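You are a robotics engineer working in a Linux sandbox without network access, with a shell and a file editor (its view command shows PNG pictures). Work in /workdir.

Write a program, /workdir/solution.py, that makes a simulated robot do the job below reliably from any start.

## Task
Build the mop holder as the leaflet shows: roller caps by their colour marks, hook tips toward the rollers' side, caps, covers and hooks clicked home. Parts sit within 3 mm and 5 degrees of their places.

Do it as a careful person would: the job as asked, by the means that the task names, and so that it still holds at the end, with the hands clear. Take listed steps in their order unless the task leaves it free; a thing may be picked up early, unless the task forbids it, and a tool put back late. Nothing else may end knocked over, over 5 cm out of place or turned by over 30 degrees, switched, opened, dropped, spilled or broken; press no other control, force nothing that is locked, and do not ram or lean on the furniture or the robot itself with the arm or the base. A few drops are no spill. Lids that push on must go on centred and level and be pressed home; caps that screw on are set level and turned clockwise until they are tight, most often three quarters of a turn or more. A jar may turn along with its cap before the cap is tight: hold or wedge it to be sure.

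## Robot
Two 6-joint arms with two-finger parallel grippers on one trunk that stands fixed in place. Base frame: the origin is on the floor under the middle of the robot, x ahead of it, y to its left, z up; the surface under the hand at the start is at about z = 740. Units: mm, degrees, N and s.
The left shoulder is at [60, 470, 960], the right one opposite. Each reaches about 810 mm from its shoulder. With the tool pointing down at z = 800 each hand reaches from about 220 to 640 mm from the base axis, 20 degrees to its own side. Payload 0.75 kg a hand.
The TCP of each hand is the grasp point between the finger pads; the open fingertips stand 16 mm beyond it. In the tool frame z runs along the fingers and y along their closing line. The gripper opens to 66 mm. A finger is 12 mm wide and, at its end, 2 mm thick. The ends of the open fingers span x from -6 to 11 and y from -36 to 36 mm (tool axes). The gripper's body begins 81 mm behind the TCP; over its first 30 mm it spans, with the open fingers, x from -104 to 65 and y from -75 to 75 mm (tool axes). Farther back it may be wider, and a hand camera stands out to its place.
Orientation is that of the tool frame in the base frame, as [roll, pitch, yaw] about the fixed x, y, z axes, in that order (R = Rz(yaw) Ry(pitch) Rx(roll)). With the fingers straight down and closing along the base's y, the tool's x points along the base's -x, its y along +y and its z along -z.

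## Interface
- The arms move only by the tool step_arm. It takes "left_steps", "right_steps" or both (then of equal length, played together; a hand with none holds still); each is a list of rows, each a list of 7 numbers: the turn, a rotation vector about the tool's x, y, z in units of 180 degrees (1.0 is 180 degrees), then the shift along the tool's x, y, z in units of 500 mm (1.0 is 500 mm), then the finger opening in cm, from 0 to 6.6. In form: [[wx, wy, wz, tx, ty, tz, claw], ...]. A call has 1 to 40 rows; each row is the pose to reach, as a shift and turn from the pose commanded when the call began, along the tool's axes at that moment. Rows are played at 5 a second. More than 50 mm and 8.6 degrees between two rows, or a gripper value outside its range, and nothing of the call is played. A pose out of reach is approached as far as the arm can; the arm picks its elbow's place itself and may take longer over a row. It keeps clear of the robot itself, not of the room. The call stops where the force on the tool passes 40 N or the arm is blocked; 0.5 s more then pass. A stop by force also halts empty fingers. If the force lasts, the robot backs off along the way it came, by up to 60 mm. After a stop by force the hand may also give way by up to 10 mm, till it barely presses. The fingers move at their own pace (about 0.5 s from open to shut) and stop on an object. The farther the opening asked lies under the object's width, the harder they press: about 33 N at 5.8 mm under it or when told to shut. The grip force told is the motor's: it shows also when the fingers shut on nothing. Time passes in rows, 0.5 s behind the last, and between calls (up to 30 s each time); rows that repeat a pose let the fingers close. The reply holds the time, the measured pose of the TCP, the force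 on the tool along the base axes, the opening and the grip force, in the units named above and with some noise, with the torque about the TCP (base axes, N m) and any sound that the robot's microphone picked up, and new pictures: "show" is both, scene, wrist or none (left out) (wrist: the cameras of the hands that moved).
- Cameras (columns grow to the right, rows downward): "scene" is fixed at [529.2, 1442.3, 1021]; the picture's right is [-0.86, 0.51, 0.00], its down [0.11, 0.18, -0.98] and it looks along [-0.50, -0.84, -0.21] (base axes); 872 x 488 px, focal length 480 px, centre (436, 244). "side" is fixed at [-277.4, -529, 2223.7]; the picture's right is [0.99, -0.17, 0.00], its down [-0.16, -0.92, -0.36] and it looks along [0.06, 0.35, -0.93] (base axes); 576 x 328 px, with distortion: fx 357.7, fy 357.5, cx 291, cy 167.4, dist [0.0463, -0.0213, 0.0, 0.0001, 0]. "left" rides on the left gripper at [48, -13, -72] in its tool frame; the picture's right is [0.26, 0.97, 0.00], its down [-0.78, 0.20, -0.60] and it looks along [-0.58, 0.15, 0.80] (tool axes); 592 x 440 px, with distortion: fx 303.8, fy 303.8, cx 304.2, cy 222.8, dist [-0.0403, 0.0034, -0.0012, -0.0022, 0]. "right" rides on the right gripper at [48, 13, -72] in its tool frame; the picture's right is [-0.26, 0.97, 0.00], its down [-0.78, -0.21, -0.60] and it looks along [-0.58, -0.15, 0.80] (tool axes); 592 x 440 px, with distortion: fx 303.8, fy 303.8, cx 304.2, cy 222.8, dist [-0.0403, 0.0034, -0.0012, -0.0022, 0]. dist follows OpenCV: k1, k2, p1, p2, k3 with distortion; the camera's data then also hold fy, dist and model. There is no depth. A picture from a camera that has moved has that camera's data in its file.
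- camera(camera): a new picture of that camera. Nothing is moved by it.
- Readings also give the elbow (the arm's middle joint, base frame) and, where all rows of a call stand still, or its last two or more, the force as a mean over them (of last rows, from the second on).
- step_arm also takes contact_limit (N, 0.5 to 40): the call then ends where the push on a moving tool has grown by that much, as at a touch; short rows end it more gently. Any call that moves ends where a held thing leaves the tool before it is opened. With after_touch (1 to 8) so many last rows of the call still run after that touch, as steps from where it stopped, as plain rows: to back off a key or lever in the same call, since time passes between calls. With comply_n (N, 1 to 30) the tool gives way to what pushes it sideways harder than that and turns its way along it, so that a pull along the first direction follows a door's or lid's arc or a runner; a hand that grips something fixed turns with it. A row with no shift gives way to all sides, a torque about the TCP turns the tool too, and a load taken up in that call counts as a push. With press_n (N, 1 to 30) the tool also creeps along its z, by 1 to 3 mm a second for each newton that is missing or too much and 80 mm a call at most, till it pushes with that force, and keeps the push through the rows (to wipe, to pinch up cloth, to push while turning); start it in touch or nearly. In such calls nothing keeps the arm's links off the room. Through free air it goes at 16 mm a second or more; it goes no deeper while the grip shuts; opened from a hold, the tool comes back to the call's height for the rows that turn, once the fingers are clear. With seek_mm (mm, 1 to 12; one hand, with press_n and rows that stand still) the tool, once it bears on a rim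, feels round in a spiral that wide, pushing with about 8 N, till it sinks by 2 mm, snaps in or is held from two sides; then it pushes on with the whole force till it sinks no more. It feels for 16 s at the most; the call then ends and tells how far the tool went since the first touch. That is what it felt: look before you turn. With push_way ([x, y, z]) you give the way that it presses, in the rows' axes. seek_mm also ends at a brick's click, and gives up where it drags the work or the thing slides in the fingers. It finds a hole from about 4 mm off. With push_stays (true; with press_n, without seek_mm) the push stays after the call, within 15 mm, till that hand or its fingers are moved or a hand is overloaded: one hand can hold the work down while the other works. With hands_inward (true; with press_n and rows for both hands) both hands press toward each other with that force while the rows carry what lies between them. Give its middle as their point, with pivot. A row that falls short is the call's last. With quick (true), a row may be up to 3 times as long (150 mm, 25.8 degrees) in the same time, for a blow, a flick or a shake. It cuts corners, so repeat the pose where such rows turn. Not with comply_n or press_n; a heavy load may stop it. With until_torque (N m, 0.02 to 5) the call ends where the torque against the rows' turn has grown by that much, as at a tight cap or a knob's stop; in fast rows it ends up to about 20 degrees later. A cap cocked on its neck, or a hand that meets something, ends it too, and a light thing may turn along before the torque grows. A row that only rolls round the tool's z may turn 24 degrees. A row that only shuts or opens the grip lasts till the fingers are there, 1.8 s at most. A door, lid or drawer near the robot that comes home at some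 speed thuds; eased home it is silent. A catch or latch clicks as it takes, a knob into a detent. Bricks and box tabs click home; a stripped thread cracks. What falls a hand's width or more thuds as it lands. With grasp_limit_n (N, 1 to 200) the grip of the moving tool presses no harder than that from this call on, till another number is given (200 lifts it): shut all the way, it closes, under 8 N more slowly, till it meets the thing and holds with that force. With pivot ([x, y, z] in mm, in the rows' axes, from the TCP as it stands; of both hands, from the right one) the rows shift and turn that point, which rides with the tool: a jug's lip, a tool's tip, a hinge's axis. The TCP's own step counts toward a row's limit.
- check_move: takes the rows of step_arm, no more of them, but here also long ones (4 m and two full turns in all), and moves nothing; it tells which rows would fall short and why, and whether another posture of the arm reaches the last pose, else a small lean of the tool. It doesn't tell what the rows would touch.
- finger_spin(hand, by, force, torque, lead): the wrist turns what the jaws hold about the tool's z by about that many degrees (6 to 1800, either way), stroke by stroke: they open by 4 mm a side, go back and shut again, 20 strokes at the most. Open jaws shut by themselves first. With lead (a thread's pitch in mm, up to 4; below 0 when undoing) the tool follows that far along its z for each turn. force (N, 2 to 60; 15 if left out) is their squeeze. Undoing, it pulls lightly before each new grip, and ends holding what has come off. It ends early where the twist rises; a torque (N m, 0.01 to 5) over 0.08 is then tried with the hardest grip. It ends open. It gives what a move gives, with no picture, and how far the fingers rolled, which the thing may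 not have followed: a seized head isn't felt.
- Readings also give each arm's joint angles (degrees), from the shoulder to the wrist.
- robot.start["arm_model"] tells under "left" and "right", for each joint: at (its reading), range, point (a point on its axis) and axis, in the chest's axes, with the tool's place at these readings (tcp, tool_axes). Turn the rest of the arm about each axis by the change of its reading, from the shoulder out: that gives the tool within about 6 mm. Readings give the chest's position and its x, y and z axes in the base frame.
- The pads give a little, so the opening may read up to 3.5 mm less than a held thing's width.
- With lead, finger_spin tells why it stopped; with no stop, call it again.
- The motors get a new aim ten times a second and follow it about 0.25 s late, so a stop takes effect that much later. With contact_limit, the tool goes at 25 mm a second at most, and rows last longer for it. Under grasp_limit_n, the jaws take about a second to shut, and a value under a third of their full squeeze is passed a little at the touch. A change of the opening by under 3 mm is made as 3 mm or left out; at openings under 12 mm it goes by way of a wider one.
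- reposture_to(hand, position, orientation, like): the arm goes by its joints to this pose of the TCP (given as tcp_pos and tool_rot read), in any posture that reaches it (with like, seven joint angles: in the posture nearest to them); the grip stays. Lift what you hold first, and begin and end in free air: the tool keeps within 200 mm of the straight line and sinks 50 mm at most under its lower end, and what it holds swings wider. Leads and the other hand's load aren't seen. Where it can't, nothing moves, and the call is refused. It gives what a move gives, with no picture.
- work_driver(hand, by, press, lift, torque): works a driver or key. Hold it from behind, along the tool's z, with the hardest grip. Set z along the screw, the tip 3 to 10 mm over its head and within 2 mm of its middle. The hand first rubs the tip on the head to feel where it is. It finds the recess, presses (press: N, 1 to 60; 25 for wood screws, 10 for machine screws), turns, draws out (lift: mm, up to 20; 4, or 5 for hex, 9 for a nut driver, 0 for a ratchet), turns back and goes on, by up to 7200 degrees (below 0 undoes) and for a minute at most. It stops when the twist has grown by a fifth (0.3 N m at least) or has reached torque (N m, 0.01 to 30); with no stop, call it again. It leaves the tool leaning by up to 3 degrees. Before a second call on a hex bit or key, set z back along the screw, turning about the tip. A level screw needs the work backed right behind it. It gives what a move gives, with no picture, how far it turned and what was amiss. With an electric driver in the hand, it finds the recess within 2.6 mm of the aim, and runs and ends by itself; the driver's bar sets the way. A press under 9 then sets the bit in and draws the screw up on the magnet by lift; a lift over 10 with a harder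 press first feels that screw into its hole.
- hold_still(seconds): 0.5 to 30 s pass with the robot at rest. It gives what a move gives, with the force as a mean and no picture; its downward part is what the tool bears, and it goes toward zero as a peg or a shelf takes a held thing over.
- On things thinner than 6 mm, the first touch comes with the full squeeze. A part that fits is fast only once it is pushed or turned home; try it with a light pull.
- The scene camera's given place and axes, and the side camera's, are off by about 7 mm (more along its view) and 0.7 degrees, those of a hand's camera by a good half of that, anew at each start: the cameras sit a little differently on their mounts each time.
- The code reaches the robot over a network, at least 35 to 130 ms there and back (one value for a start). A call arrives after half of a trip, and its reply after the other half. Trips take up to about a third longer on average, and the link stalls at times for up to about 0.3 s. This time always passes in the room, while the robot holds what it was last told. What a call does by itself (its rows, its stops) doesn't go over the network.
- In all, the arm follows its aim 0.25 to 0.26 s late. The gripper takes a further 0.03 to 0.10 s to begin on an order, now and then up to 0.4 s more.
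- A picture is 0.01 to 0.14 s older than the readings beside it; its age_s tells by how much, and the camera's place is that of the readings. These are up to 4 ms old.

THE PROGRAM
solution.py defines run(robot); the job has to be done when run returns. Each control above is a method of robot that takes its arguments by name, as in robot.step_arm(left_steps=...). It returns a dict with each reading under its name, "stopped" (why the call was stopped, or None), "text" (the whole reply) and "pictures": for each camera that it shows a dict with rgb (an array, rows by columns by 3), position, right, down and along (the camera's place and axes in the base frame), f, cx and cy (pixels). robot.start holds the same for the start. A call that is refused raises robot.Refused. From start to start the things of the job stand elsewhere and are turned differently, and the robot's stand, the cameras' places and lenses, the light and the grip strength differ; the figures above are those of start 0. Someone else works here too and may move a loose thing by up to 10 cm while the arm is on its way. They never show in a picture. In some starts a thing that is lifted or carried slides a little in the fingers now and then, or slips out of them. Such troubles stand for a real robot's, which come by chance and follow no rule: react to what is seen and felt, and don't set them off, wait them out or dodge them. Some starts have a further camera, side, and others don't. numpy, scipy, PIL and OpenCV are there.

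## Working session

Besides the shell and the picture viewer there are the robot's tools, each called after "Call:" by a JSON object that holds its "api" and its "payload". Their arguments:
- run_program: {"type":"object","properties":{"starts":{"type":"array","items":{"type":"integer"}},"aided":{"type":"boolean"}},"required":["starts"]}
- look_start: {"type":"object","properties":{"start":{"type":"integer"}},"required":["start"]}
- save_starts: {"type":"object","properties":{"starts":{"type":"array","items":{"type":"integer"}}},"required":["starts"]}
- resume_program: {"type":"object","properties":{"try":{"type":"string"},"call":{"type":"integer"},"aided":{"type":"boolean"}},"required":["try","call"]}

Start 0 reads:
clock: 0.0
left_tcp_pos: [354.1, 222.6, 1041.6]
left_tool_rot: [179.6, -0.5, 180.0]
left_force: [0.2, -0.7, -0.2]
left_wrist_torque: [0.01, 0.02, 0.02]
left_gripper_width: 66.0
left_finger_force: 0.0
left_joint angles: [40.1, 5.3, 0.0, 87.0, 0.0, 88.4, 40.0]
left_elbow: [127.0, 414.0, 1253.0]
right_tcp_pos: [347.0, -69.1, 1003.1]
right_tool_rot: [-179.4, -0.4, -179.9]
right_force: [-0.9, -0.3, -0.6]
right_wrist_torque: [0.03, -0.01, 0.01]
right_gripper_width: 66.0
right_finger_force: 0.1
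right_joint angles: [54.4, 28.5, 0.0, 60.0, 0.0, 92.2, 54.3]
right_elbow: [173.8, -311.1, 1195.1]
chest position: [-0.1, -0.0, 960.0]
chest axes: [[1.0, 0.0, 0.0], [0.0, 1.0, 0.0], [0.0, 0.0, 1.0]]
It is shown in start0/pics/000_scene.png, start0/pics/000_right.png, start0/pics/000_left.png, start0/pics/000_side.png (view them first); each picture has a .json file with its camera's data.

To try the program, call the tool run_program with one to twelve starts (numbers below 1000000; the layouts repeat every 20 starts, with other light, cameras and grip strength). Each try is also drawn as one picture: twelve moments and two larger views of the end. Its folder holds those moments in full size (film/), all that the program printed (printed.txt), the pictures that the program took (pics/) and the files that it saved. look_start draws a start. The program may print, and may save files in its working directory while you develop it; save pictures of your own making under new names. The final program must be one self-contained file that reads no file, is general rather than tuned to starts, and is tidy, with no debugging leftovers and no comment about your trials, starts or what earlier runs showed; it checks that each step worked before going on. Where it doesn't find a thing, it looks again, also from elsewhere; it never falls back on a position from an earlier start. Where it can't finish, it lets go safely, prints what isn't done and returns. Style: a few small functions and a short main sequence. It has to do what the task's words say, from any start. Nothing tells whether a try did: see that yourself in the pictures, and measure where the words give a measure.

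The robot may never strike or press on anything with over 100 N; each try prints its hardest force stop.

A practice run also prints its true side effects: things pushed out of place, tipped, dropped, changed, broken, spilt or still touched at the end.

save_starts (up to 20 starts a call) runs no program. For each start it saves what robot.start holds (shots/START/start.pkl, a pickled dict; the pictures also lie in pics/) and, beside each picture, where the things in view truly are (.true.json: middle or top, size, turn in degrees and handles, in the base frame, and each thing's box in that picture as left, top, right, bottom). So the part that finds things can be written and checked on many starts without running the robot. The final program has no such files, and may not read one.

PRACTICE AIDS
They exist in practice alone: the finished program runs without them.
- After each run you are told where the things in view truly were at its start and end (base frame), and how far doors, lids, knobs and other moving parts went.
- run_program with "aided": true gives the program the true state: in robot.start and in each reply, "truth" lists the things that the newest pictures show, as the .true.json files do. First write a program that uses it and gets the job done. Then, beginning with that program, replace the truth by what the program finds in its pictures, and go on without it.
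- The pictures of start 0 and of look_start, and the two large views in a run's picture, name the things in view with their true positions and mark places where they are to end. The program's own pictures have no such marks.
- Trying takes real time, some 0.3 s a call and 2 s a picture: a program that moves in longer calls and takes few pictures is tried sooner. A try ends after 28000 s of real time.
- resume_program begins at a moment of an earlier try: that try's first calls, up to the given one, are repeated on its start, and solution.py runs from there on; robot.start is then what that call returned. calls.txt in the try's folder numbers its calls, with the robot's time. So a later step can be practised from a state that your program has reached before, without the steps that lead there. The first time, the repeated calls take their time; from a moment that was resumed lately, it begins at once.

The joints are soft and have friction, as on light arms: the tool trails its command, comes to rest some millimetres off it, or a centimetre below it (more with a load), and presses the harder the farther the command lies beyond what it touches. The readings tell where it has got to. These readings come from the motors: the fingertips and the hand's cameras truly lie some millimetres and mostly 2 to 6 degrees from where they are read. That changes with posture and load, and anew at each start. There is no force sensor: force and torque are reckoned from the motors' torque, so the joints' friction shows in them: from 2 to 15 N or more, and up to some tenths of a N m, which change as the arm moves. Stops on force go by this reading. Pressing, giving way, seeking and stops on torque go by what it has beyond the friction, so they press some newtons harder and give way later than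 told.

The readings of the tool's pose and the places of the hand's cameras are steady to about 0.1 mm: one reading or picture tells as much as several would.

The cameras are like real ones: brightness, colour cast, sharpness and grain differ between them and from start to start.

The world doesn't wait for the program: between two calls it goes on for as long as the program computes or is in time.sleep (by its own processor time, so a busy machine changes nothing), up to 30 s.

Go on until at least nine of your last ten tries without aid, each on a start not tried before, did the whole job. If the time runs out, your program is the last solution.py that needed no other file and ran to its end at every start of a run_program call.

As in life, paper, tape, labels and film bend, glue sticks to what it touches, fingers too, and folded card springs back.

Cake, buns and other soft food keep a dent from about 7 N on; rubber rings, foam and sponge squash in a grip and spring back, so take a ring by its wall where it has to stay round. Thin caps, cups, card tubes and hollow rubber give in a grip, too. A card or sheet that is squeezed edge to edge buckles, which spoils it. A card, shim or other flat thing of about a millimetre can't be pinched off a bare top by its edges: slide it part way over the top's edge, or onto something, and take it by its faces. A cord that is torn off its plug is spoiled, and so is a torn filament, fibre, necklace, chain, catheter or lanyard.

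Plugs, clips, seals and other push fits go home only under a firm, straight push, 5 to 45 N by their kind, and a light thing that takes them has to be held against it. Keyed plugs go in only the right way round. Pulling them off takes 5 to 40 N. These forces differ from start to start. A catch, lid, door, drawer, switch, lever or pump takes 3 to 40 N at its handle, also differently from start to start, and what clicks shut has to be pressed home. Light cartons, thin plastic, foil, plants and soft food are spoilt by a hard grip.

```bash
cd /workdir; ls -laR . | head -50; cat start0/pics/*.json; nproc; python3 -V; python3 -c "import cv2, scipy, numpy; print(cv2.__version__, scipy.__version__, numpy.__version__)"; pip list 2>/dev/null
```

```text
.:
total 16
drwxr-xr-x  4 agent agent 4096 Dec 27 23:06 .
drwxr-xr-x 22 root  root  4096 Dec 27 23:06 ..
drwxr-xr-x  2 agent agent 4096 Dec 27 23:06 pics
drwxr-xr-x  3 agent agent 4096 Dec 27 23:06 start0

./pics:
total 8
drwxr-xr-x 2 agent agent 4096 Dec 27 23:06 .
drwxr-xr-x 4 agent agent 4096 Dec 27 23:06 ..

./start0:
total 12
drwxr-xr-x 3 agent agent 4096 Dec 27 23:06 .
drwxr-xr-x 4 agent agent 4096 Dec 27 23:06 ..
drwxr-xr-x 2 agent agent 4096 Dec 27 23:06 pics

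./start0/pics:
total 1652
drwxr-xr-x 2 agent agent   4096 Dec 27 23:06 .
drwxr-xr-x 3 agent agent   4096 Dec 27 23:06 ..
-rw-r--r-- 1 agent agent    276 Jan  1  1970 000_left.json
-rw-r--r-- 1 agent agent 384713 Jan  1  1970 000_left.png
-rw-r--r-- 1 agent agent    276 Jan  1  1970 000_right.json
-rw-r--r-- 1 agent agent 295111 Jan  1  1970 000_right.png
-rw-r--r-- 1 agent agent    195 Jan  1  1970 000_scene.json
-rw-r--r-- 1 agent agent 702731 Jan  1  1970 000_scene.png
-rw-r--r-- 1 agent agent    272 Jan  1  1970 000_side.json
-rw-r--r-- 1 agent agent 274616 Jan  1  1970 000_side.png
{"position": [306.9, 208.0, 1112.5], "right": [-0.2572, 0.9663, 0.0099], "down": [0.7797, 0.2014, 0.5928], "along": [0.5709, 0.1602, -0.8053], "f": 303.8, "cx": 304.2, "cy": 222.8, "fy": 303.8, "dist": [-0.0403, 0.0034, -0.0012, -0.0022, 0], "model": "radial", "age_s": 0.022}{"position": [300.7, -54.8, 1074.7], "right": [0.2527, 0.9675, -0.0107], "down": [0.7796, -0.197, 0.5944], "along": [0.573, -0.1586, -0.8041], "f": 303.8, "cx": 304.2, "cy": 222.8, "fy": 303.8, "dist": [-0.0403, 0.0034, -0.0012, -0.0022, 0], "model": "radial", "age_s": 0.017}{"position": [529.2, 1442.3, 1021.0], "right": [-0.8578, 0.514, 0.0], "down": [0.1104, 0.1843, -0.9767], "along": [-0.502, -0.8378, -0.2148], "f": 480.2, "cx": 436.0, "cy": 244.0, "age_s": 0.023}{"position": [-277.4, -529.0, 2223.7], "right": [0.986, -0.1668, 0.0], "down": [-0.1557, -0.9203, -0.3588], "along": [0.0599, 0.3538, -0.9334], "f": 357.7, "cx": 291.0, "cy": 167.4, "fy": 357.5, "dist": [0.0463, -0.0213, 0.0, 0.0001, 0], "model": "radial", "age_s": 0.025}2
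Python 3.13.15
4.12.0 1.16.1 2.3.5
```

View /workdir/start0/pics/000_scene.png

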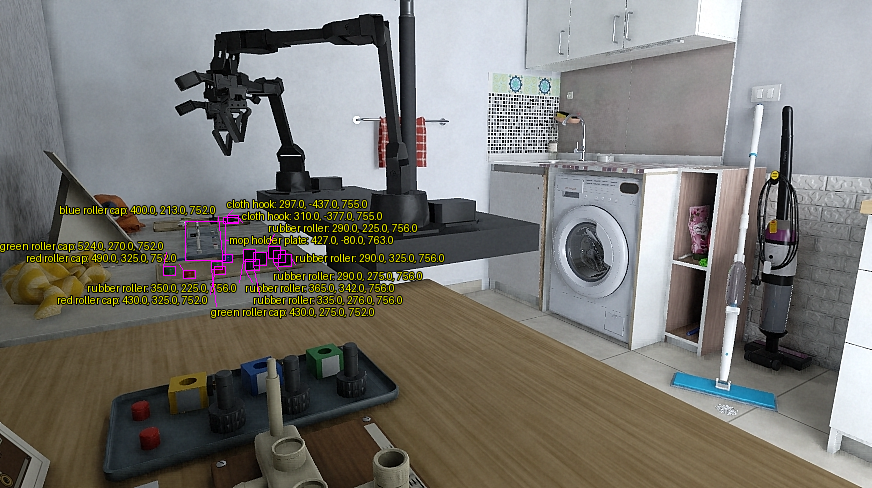

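View /workdir/start0/pics/000_right.png

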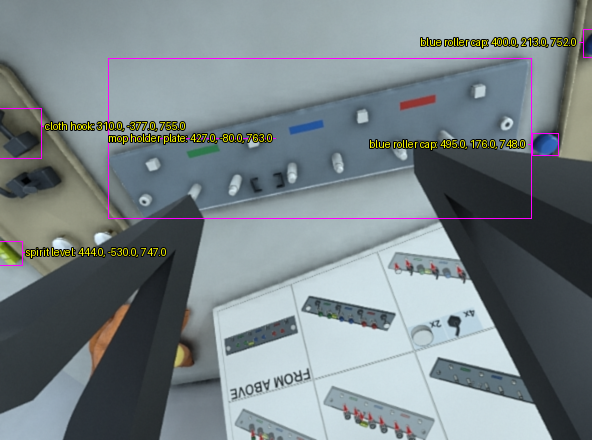

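View /workdir/start0/pics/000_left.png

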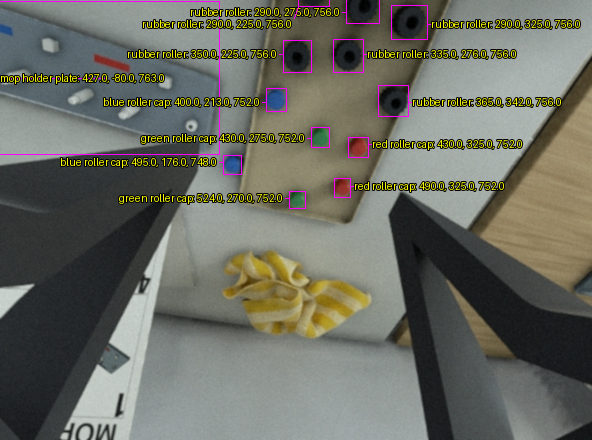

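View /workdir/start0/pics/000_side.png

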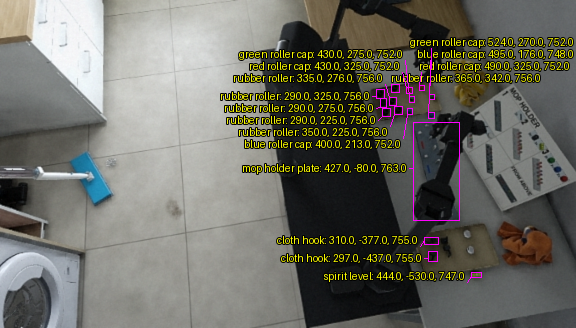

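Call:
{"api": "save_starts", "payload": {"starts": [0,1,2,3,4,5,6,7,8,9,10,11,12,13,14,15,16,17,18,19]}}

```text
shots/0: start.pkl, pics/000_scene.true.json, pics/000_right.true.json, pics/000_left.true.json, pics/000_side.true.json
shots/1: start.pkl, pics/000_scene.true.json, pics/000_right.true.json, pics/000_left.true.json, pics/000_side.true.json
shots/2: start.pkl, pics/000_scene.true.json, pics/000_right.true.json, pics/000_left.true.json, pics/000_side.true.json
shots/3: start.pkl, pics/000_scene.true.json, pics/000_right.true.json, pics/000_left.true.json, pics/000_side.true.json
shots/4: start.pkl, pics/000_scene.true.json, pics/000_right.true.json, pics/000_left.true.json, pics/000_side.true.json
shots/5: start.pkl, pics/000_scene.true.json, pics/000_right.true.json, pics/000_left.true.json, pics/000_side.true.json
shots/6: start.pkl, pics/000_scene.true.json, pics/000_right.true.json, pics/000_left.true.json, pics/000_side.true.json
shots/7: start.pkl, pics/000_scene.true.json, pics/000_right.true.json, pics/000_left.true.json, pics/000_side.true.json
shots/8: start.pkl, pics/000_scene.true.json, pics/000_right.true.json, pics/000_left.true.json, pics/000_side.true.json
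shots/9: start.pkl, pics/000_scene.true.json, pics/000_right.true.json, pics/000_left.true.json, pics/000_side.true.json
shots/10: start.pkl, pics/000_scene.true.json, pics/000_right.true.json, pics/000_left.true.json, pics/000_side.true.json
shots/11: start.pkl, pics/000_scene.true.json, pics/000_right.true.json, pics/000_left.true.json, pics/000_side.true.json
shots/12: start.pkl, pics/000_scene.true.json, pics/000_right.true.json, pics/000_left.true.json, pics/000_side.true.json
shots/13: start.pkl, pics/000_scene.true.json, pics/000_right.true.json, pics/000_left.true.json, pics/000_side.true.json
shots/14: start.pkl, pics/000_scene.true.json, pics/000_right.true.json, pics/000_left.true.json, pics/000_side.true.json
shots/15: start.pkl, pics/000_scene.true.json, pics/000_right.true.json, pics/000_left.true.json, pics/000_side.true.json
shots/16: start.pkl, pics/000_scene.true.json, pics/000_right.true.json, pics/000_left.true.json, pics/000_side.true.json
shots/17: start.pkl, pics/000_scene.true.json, pics/000_right.true.json, pics/000_left.true.json, pics/000_side.true.json
shots/18: start.pkl, pics/000_scene.true.json, pics/000_right.true.json, pics/000_left.true.json, pics/000_side.true.json
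shots/19: start.pkl, pics/000_scene.true.json, pics/000_right.true.json, pics/000_left.true.json, pics/000_side.true.json
```

Call:
{"api": "look_start", "payload": {"start": 1}}

```text
clock: 0.0
left_tcp_pos: [380.7, 328.4, 1022.5]
left_tool_rot: [179.7, -0.6, 180.0]
left_force: [-0.2, -1.1, -0.4]
left_wrist_torque: [0.04, 0.01, 0.0]
left_gripper_width: 65.9
left_finger_force: 0.0
left_joint angles: [23.8, -0.8, 0.0, 98.2, 0.0, 83.3, 23.7]
left_elbow: [111.0, 448.2, 1261.2]
right_tcp_pos: [287.9, -27.4, 952.4]
right_tool_rot: [-179.3, -0.4, -179.9]
right_force: [0.2, -0.8, -0.2]
right_wrist_torque: [0.01, -0.04, -0.05]
right_gripper_width: 65.9
right_finger_force: 0.0
right_joint angles: [62.7, 30.4, 0.0, 66.7, 0.1, 83.8, 62.6]
right_elbow: [153.0, -289.9, 1189.1]
chest position: [-0.3, 0.0, 960.0]
chest axes: [[1.0, 0.0, 0.0], [0.0, 1.0, 0.0], [0.0, 0.0, 1.0]]
pictures: runs/002_start1/pics/000_scene.png, runs/002_start1/pics/000_right.png, runs/002_start1/pics/000_left.png, runs/002_start1/pics/000_side.png
```

```bash
cd /workdir; ls shots/0 shots/0/pics; for f in shots/0/pics/*.true.json; do echo $f; cat $f; echo; done; python3 -c "
import pickle
s=pickle.load(open('shots/0/start.pkl','rb'))
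for k,v in s.items():
    if k=='pictures':
        for n,p in v.items(): print(n,{a:(b if a!='rgb' else b.shape) for a,b in p.items()})
    else: print(k,v)
"
```

```text
shots/0:
pics
start.pkl

shots/0/pics:
000_left.json
000_left.png
000_left.true.json
000_right.json
000_right.png
000_right.true.json
000_scene.json
000_scene.png
000_scene.true.json
000_side.json
000_side.png
000_side.true.json
shots/0/pics/000_left.true.json
{"time_s": 0.0, "things": [{"name": "mop holder plate", "centre": [427.0, -80.0, 763.0], "size": [450.0, 90.0, 46.0], "yaw": -94.0, "tilt": 0, "foot_top_z": [740.0, 785.0], "box": [-6, 1, 219, 154]}, {"name": "rubber roller", "centre": [290.0, 325.0, 756.0], "size": [28.0, 28.0, 24.0], "yaw": 90.0, "tilt": 0, "foot_top_z": [744.0, 768.0], "box": [391, 5, 427, 39]}, {"name": "rubber roller", "centre": [290.0, 275.0, 756.0], "size": [28.0, 28.0, 24.0], "yaw": 90.0, "tilt": 0, "foot_top_z": [744.0, 768.0], "box": [346, -13, 379, 23]}, {"name": "rubber roller", "centre": [290.0, 225.0, 756.0], "size": [28.0, 28.0, 24.0], "yaw": 90.0, "tilt": 0, "foot_top_z": [744.0, 768.0], "box": [298, -13, 329, 6]}, {"name": "rubber roller", "centre": [365.0, 342.0, 756.0], "size": [28.0, 28.0, 24.0], "yaw": 143.0, "tilt": 0, "foot_top_z": [744.0, 768.0], "box": [378, 85, 408, 116]}, {"name": "rubber roller", "centre": [335.0, 276.0, 756.0], "size": [28.0, 28.0, 24.0], "yaw": 8.0, "tilt": 0, "foot_top_z": [744.0, 768.0], "box": [333, 39, 363, 72]}, {"name": "rubber roller", "centre": [350.0, 225.0, 756.0], "size": [28.0, 28.0, 24.0], "yaw": 90.0, "tilt": 0, "foot_top_z": [744.0, 768.0], "box": [283, 40, 311, 72]}, {"name": "spirit level", "centre": [444.0, -530.0, 747.0], "size": [32.0, 12.0, 15.0], "yaw": 176.0, "tilt": 0, "foot_top_z": [740.0, 755.0]}, {"name":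 "red roller cap", "centre": [490.0, 325.0, 752.0], "size": [22.0, 22.0, 16.0], "yaw": 90.0, "tilt": 0, "foot_top_z": [744.0, 759.0], "box": [334, 178, 350, 197]}, {"name": "red roller cap", "centre": [430.0, 325.0, 752.0], "size": [22.0, 22.0, 16.0], "yaw": 90.0, "tilt": 0, "foot_top_z": [744.0, 759.0], "box": [348, 137, 368, 157]}, {"name": "blue roller cap", "centre": [495.0, 176.0, 748.0], "size": [22.0, 22.0, 16.0], "yaw": 105.0, "tilt": 0, "foot_top_z": [740.0, 755.0], "box": [223, 155, 241, 174]}, {"name": "blue roller cap", "centre": [400.0, 213.0, 752.0], "size": [22.0, 22.0, 16.0], "yaw": -95.0, "tilt": 0, "foot_top_z": [744.0, 759.0], "box": [266, 88, 286, 111]}, {"name": "green roller cap", "centre": [524.0, 270.0, 752.0], "size": [22.0, 22.0, 16.0], "yaw": -152.0, "tilt": 0, "foot_top_z": [744.0, 759.0], "box": [289, 191, 305, 208]}, {"name": "green roller cap", "centre": [430.0, 275.0, 752.0], "size": [22.0, 22.0, 16.0], "yaw": 90.0, "tilt": 0, "foot_top_z": [744.0, 759.0], "box": [311, 127, 329, 147]}, {"name": "cloth hook", "centre": [310.0, -377.0, 755.0], "size": [22.0, 24.0, 44.0], "yaw": -173.0, "tilt": 90, "foot_top_z": [744.0, 766.0]}, {"name": "cloth hook", "centre": [297.0, -437.0, 755.0], "size": [22.0, 24.0, 44.0], "yaw": -122.0, "tilt": 90, "foot_top_z": [744.0, 766.0]}]}
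shots/0/pics/000_right.true.json
{"time_s": 0.0, "things": [{"name": "mop holder plate", "centre": [427.0, -80.0, 763.0], "size": [450.0, 90.0, 46.0], "yaw": -94.0, "tilt": 0, "foot_top_z": [740.0, 785.0], "box": [108, 58, 531, 218]}, {"name": "rubber roller", "centre": [290.0, 325.0, 756.0], "size": [28.0, 28.0, 24.0], "yaw": 90.0, "tilt": 0, "foot_top_z": [744.0, 768.0]}, {"name": "rubber roller", "centre": [290.0, 275.0, 756.0], "size": [28.0, 28.0, 24.0], "yaw": 90.0, "tilt": 0, "foot_top_z": [744.0, 768.0]}, {"name": "rubber roller", "centre": [290.0, 225.0, 756.0], "size": [28.0, 28.0, 24.0], "yaw": 90.0, "tilt": 0, "foot_top_z": [744.0, 768.0]}, {"name": "rubber roller", "centre": [365.0, 342.0, 756.0], "size": [28.0, 28.0, 24.0], "yaw": 143.0, "tilt": 0, "foot_top_z": [744.0, 768.0]}, {"name": "rubber roller", "centre": [335.0, 276.0, 756.0], "size": [28.0, 28.0, 24.0], "yaw": 8.0, "tilt": 0, "foot_top_z": [744.0, 768.0]}, {"name": "rubber roller", "centre": [350.0, 225.0, 756.0], "size": [28.0, 28.0, 24.0], "yaw": 90.0, "tilt": 0, "foot_top_z": [744.0, 768.0]}, {"name": "spirit level", "centre": [444.0, -530.0, 747.0], "size": [32.0, 12.0, 15.0], "yaw": 176.0, "tilt": 0, "foot_top_z": [740.0, 755.0], "box": [-6, 241, 22, 265]}, {"name": "red roller cap", "centre": [490.0, 325.0, 752.0], "size": [22.0, 22.0, 16.0], "yaw": 90.0, "tilt": 0, "foot_top_z": [744.0, 759.0]}, {"name": "red roller cap", "centre": [430.0, 325.0, 752.0], "size": [22.0, 22.0, 16.0], "yaw": 90.0, "tilt": 0, "foot_top_z": [744.0, 759.0]}, {"name": "blue roller cap", "centre": [495.0, 176.0, 748.0], "size": [22.0, 22.0, 16.0], "yaw": 105.0, "tilt": 0, "foot_top_z": [740.0, 755.0], "box": [532, 133, 558, 155]}, {"name": "blue roller cap", "centre": [400.0, 213.0, 752.0], "size": [22.0, 22.0, 16.0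], "yaw": -95.0, "tilt": 0, "foot_top_z": [744.0, 759.0], "box": [583, 29, 607, 57]}, {"name": "green roller cap", "centre": [524.0, 270.0, 752.0], "size": [22.0, 22.0, 16.0], "yaw": -152.0, "tilt": 0, "foot_top_z": [744.0, 759.0]}, {"name": "green roller cap", "centre": [430.0, 275.0, 752.0], "size": [22.0, 22.0, 16.0], "yaw": 90.0, "tilt": 0, "foot_top_z": [744.0, 759.0]}, {"name": "cloth hook", "centre": [310.0, -377.0, 755.0], "size": [22.0, 24.0, 44.0], "yaw": -173.0, "tilt": 90, "foot_top_z": [744.0, 766.0], "box": [-6, 108, 41, 158]}, {"name": "cloth hook", "centre": [297.0, -437.0, 755.0], "size": [22.0, 24.0, 44.0], "yaw": -122.0, "tilt": 90, "foot_top_z": [744.0, 766.0]}]}
shots/0/pics/000_scene.true.json
{"time_s": 0.0, "things": [{"name": "mop holder plate", "centre": [427.0, -80.0, 763.0], "size": [450.0, 90.0, 46.0], "yaw": -94.0, "tilt": 0, "foot_top_z": [740.0, 785.0], "box": [185, 221, 225, 260]}, {"name": "rubber roller", "centre": [290.0, 325.0, 756.0], "size": [28.0, 28.0, 24.0], "yaw": 90.0, "tilt": 0, "foot_top_z": [744.0, 768.0], "box": [278, 254, 291, 266]}, {"name": "rubber roller", "centre": [290.0, 275.0, 756.0], "size": [28.0, 28.0, 24.0], "yaw": 90.0, "tilt": 0, "foot_top_z": [744.0, 768.0], "box": [273, 250, 285, 262]}, {"name": "rubber roller", "centre": [290.0, 225.0, 756.0], "size": [28.0, 28.0, 24.0], "yaw": 90.0, "tilt": 0, "foot_top_z": [744.0, 768.0], "box": [268, 246, 280, 258]}, {"name": "rubber roller", "centre": [365.0, 342.0, 756.0], "size": [28.0, 28.0, 24.0], "yaw": 143.0, "tilt": 0, "foot_top_z": [744.0, 768.0], "box": [245, 259, 259, 270]}, {"name": "rubber roller", "centre": [335.0, 276.0, 756.0], "size": [28.0, 28.0, 24.0], "yaw": 8.0, "tilt": 0, "foot_top_z": [744.0, 768.0], "box": [253, 252, 266, 265]}, {"name": "rubber roller",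 "centre": [350.0, 225.0, 756.0], "size": [28.0, 28.0, 24.0], "yaw": 90.0, "tilt": 0, "foot_top_z": [744.0, 768.0], "box": [243, 249, 255, 261]}, {"name": "spirit level", "centre": [444.0, -530.0, 747.0], "size": [32.0, 12.0, 15.0], "yaw": 176.0, "tilt": 0, "foot_top_z": [740.0, 755.0]}, {"name": "red roller cap", "centre": [490.0, 325.0, 752.0], "size": [22.0, 22.0, 16.0], "yaw": 90.0, "tilt": 0, "foot_top_z": [744.0, 759.0], "box": [183, 270, 195, 278]}, {"name": "red roller cap", "centre": [430.0, 325.0, 752.0], "size": [22.0, 22.0, 16.0], "yaw": 90.0, "tilt": 0, "foot_top_z": [744.0, 759.0], "box": [214, 266, 225, 274]}, {"name": "blue roller cap", "centre": [495.0, 176.0, 748.0], "size": [22.0, 22.0, 16.0], "yaw": 105.0, "tilt": 0, "foot_top_z": [740.0, 755.0]}, {"name": "blue roller cap", "centre": [400.0, 213.0, 752.0], "size": [22.0, 22.0, 16.0], "yaw": -95.0, "tilt": 0, "foot_top_z": [744.0, 759.0], "box": [222, 254, 232, 262]}, {"name": "green roller cap", "centre": [524.0, 270.0, 752.0], "size": [22.0, 22.0, 16.0], "yaw": -152.0, "tilt": 0, "foot_top_z": [744.0, 759.0], "box": [163, 266, 175, 275]}, {"name": "green roller cap", "centre": [430.0, 275.0, 752.0], "size": [22.0, 22.0, 16.0], "yaw": 90.0, "tilt": 0, "foot_top_z": [744.0, 759.0], "box": [211, 261, 222, 269]}, {"name": "cloth hook", "centre": [310.0, -377.0, 755.0], "size": [22.0, 24.0, 44.0], "yaw": -173.0, "tilt": 90, "foot_top_z": [744.0, 766.0], "box": [223, 217, 238, 223]}, {"name": "cloth hook", "centre": [297.0, -437.0, 755.0], "size": [22.0, 24.0, 44.0], "yaw": -122.0, "tilt": 90, "foot_top_z": [744.0, 766.0], "box": [227, 215, 238, 222]}]}
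shots/0/pics/000_side.true.json
{"time_s": 0.0, "things": [{"name": "mop holder plate", "centre": [427.0, -80.0, 763.0], "size": [450.0, 90.0, 46.0], "yaw": -94.0, "tilt": 0, "foot_top_z": [740.0, 785.0], "box": [413, 122, 459, 220]}, {"name": "rubber roller", "centre": [290.0, 325.0, 756.0], "size": [28.0, 28.0, 24.0], "yaw": 90.0, "tilt": 0, "foot_top_z": [744.0, 768.0], "box": [376, 89, 384, 98]}, {"name": "rubber roller", "centre": [290.0, 275.0, 756.0], "size": [28.0, 28.0, 24.0], "yaw": 90.0, "tilt": 0, "foot_top_z": [744.0, 768.0], "box": [380, 98, 386, 107]}, {"name": "rubber roller", "centre": [290.0, 225.0, 756.0], "size": [28.0, 28.0, 24.0], "yaw": 90.0, "tilt": 0, "foot_top_z": [744.0, 768.0], "box": [382, 108, 390, 116]}, {"name": "rubber roller", "centre": [365.0, 342.0, 756.0], "size": [28.0, 28.0, 24.0], "yaw": 143.0, "tilt": 0, "foot_top_z": [744.0, 768.0], "box": [391, 84, 399, 92]}, {"name": "rubber roller", "centre": [335.0, 276.0, 756.0], "size": [28.0, 28.0, 24.0], "yaw": 8.0, "tilt": 0, "foot_top_z": [744.0, 768.0], "box": [389, 97, 396, 105]}, {"name": "rubber roller", "centre": [350.0, 225.0, 756.0], "size": [28.0, 28.0, 24.0], "yaw": 90.0, "tilt": 0, "foot_top_z": [744.0, 768.0], "box": [394, 106, 402, 114]}, {"name": "spirit level", "centre": [444.0, -530.0, 747.0], "size": [32.0, 12.0, 15.0], "yaw": 176.0, "tilt": 0, "foot_top_z": [740.0, 755.0], "box": [471, 272, 481, 277]}, {"name": "red roller cap", "centre": [490.0, 325.0, 752.0], "size": [22.0, 22.0, 16.0], "yaw": 90.0, "tilt": 0, "foot_top_z": [744.0, 759.0], "box": [419, 85, 424, 90]}, {"name": "red roller cap", "centre": [430.0, 325.0, 752.0], "size": [22.0, 22.0, 16.0], "yaw": 90.0, "tilt": 0, "foot_top_z": [744.0, 759.0], "box": [406, 87, 412, 93]}, {"name": "blue roller cap", "centre":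 [495.0, 176.0, 748.0], "size": [22.0, 22.0, 16.0], "yaw": 105.0, "tilt": 0, "foot_top_z": [740.0, 755.0], "box": [428, 112, 434, 118]}, {"name": "blue roller cap", "centre": [400.0, 213.0, 752.0], "size": [22.0, 22.0, 16.0], "yaw": -95.0, "tilt": 0, "foot_top_z": [744.0, 759.0], "box": [407, 108, 412, 114]}, {"name": "green roller cap", "centre": [524.0, 270.0, 752.0], "size": [22.0, 22.0, 16.0], "yaw": -152.0, "tilt": 0, "foot_top_z": [744.0, 759.0], "box": [429, 94, 434, 99]}, {"name": "green roller cap", "centre": [430.0, 275.0, 752.0], "size": [22.0, 22.0, 16.0], "yaw": 90.0, "tilt": 0, "foot_top_z": [744.0, 759.0], "box": [409, 96, 414, 102]}, {"name": "cloth hook", "centre": [310.0, -377.0, 755.0], "size": [22.0, 24.0, 44.0], "yaw": -173.0, "tilt": 90, "foot_top_z": [744.0, 766.0], "box": [424, 237, 438, 244]}, {"name": "cloth hook", "centre": [297.0, -437.0, 755.0], "size": [22.0, 24.0, 44.0], "yaw": -122.0, "tilt": 90, "foot_top_z": [744.0, 766.0], "box": [428, 251, 437, 261]}]}
stopped None
text clock: 0.0
left_tcp_pos: [354.1, 222.6, 1041.6]
left_tool_rot: [179.6, -0.5, 180.0]
left_force: [0.2, -0.7, -0.2]
left_wrist_torque: [0.01, 0.02, 0.02]
left_gripper_width: 66.0
left_finger_force: 0.0
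left_joint angles: [40.1, 5.3, 0.0, 87.0, 0.0, 88.4, 40.0]
left_elbow: [127.0, 414.0, 1253.0]
right_tcp_pos: [347.0, -69.1, 1003.1]
right_tool_rot: [-179.4, -0.4, -179.9]
right_force: [-0.9, -0.3, -0.6]
right_wrist_torque: [0.03, -0.01, 0.01]
right_gripper_width: 66.0
right_finger_force: 0.1
right_joint angles: [54.4, 28.5, 0.0, 60.0, 0.0, 92.2, 54.3]
right_elbow: [173.8, -311.1, 1195.1]
chest position: [-0.1, -0.0, 960.0]
chest axes: [[1.0, 0.0, 0.0], [0.0, 1.0, 0.0], [0.0, 0.0, 1.0]]
clock 0.0
left_tcp_pos [354.1, 222.6, 1041.6]
left_tool_rot [179.6, -0.5, 180.0]
left_force [0.2, -0.7, -0.2]
left_wrist_torque [0.01, 0.02, 0.02]
left_gripper_width 66.0
left_finger_force 0.0
left_joint angles [40.1, 5.3, 0.0, 87.0, 0.0, 88.4, 40.0]
left_elbow [127.0, 414.0, 1253.0]
right_tcp_pos [347.0, -69.1, 1003.1]
right_tool_rot [-179.4, -0.4, -179.9]
right_force [-0.9, -0.3, -0.6]
right_wrist_torque [0.03, -0.01, 0.01]
right_gripper_width 66.0
right_finger_force 0.1
right_joint angles [54.4, 28.5, 0.0, 60.0, 0.0, 92.2, 54.3]
right_elbow [173.8, -311.1, 1195.1]
chest position [-0.1, -0.0, 960.0]
chest axes [[1.0, 0.0, 0.0], [0.0, 1.0, 0.0], [0.0, 0.0, 1.0]]
scene {'position': array([ 529.2, 1442.3, 1021. ]), 'right': array([-0.8578,  0.514 ,  0.    ]), 'down': array([ 0.1104,  0.1843, -0.9767]), 'along': array([-0.502 , -0.8378, -0.2148]), 'f': 480.2, 'cx': 436.0, 'cy': 244.0, 'age_s': 0.023, 'rgb': (488, 872, 3)}
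right {'position': array([ 300.7,  -54.8, 1074.7]), 'right': array([ 0.2527,  0.9675, -0.0107]), 'down': array([ 0.7796, -0.197 ,  0.5944]), 'along': array([ 0.573 , -0.1586, -0.8041]), 'f': 303.8, 'cx': 304.2, 'cy': 222.8, 'fy': 303.8, 'dist': array([-0.0403,  0.0034, -0.0012, -0.0022,  0.    ]), 'model': 'radial', 'age_s': 0.017, 'rgb': (440, 592, 3)}
left {'position': array([ 306.9,  208. , 1112.5]), 'right': array([-0.2572,  0.9663,  0.0099]), 'down': array([0.7797, 0.2014, 0.5928]), 'along': array([ 0.5709,  0.1602, -0.8053]), 'f': 303.8, 'cx': 304.2, 'cy': 222.8, 'fy': 303.8, 'dist': array([-0.0403,  0.0034, -0.0012, -0.0022,  0.    ]), 'model': 'radial', 'age_s': 0.022, 'rgb': (440, 592, 3)}
side {'position': array([-277.4, -529. , 2223.7]), 'right': array([ 0.986 , -0.1668,  0.    ]), 'down': array([-0.1557, -0.9203, -0.3588]), 'along': array([ 0.0599,  0.3538, -0.9334]), 'f': 357.7, 'cx': 291.0, 'cy': 167.4, 'fy': 357.5, 'dist': array([ 0.0463, -0.0213,  0.    ,  0.0001,  0.    ]), 'model': 'radial', 'age_s': 0.025, 'rgb': (328, 576, 3)}
arm_model {'left': {'at': [40.06, 5.28, 0.0, 87.0, 0.02, 88.4, 39.98], 'range': [[-175.0, 175.0], [-104.0, 70.0], [0.0, 0.0], [2.0, 178.0], [-175.0, 175.0], [-105.0, 126.0], [-175.0, 175.0]], 'point': [[60.0, 470.0, -48.1], [60.0, 470.0, 0.0], [60.0, 470.0, 0.0], [126.5, 414.1, 293.2], [279.5, 285.4, 285.3], [355.9, 221.1, 281.3], [355.0, 221.9, 176.6]], 'axis': [[0.0, 0.0, -1.0], [0.6437, 0.7653, 0.0], [0.0, 0.0, 0.0], [0.6437, 0.7653, 0.0], [-0.7647, 0.6431, 0.0398], [0.6436, 0.7653, -0.0003], [0.0093, -0.0074, 0.9999]], 'slides': [False, False, False, False, False, False, False], 'tcp': [354.2, 222.6, 81.6], 'tool_axes': [[-1.0, 0.0006, 0.0085], [0.0006, 1.0, 0.0074], [-0.0085, 0.0074, -0.9999]]}, 'right': {'at': [54.4, 28.54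, 0.0, 60.02, -0.01, 92.16, 54.28], 'range': [[-175.0, 175.0], [-104.0, 70.0], [0.0, 0.0], [2.0, 178.0], [-175.0, 175.0], [-105.0, 126.0], [-175.0, 175.0]], 'point': [[60.0, -470.0, -48.0], [60.0, -470.0, 0.0], [60.0, -470.0, 0.0], [173.9, -310.9, 235.1], [290.3, -148.4, 240.1], [348.5, -67.1, 242.7], [347.7, -68.1, 137.9]], 'axis': [[0.0, 0.0, 1.0], [-0.8131, 0.5821, 0.0], [0.0, 0.0, 0.0], [-0.8131, 0.5821, 0.0], [0.5819, 0.8128, 0.0252], [-0.8131, 0.5821, -0.0002], [-0.0071, -0.0102, -0.9999]], 'slides': [False, False, False, False, False, False, False], 'tcp': [347.1, -69.1, 42.9], 'tool_axes': [[-1.0, -0.0012, 0.0063], [-0.0012, 0.9999, -0.0102], [-0.0063, -0.0102, -0.9999]]}}
```

```bash
cd /workdir; mkdir -p v; python3 -c "
from PIL import Image
for g in range(4):
    W=Image.new('RGB',(592*3,440*4))
    for i in range(5):
        s=g*5+i
        for j,c in enumerate(['left','right']):
            k=i*2+j
            W.paste(Image.open(f'shots/{s}/pics/000_{c}.png'),((k%3)*592,(k//3)*440))
    W.save(f'v/g{g}.png')
W=Image.new('RGB',(576*4,328*5))
for s in range(20):
    W.paste(Image.open(f'shots/{s}/pics/000_side.png'),((s%4)*576,(s//4)*328))
W.save('v/side.png')
"
```

```text
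(no output)
```

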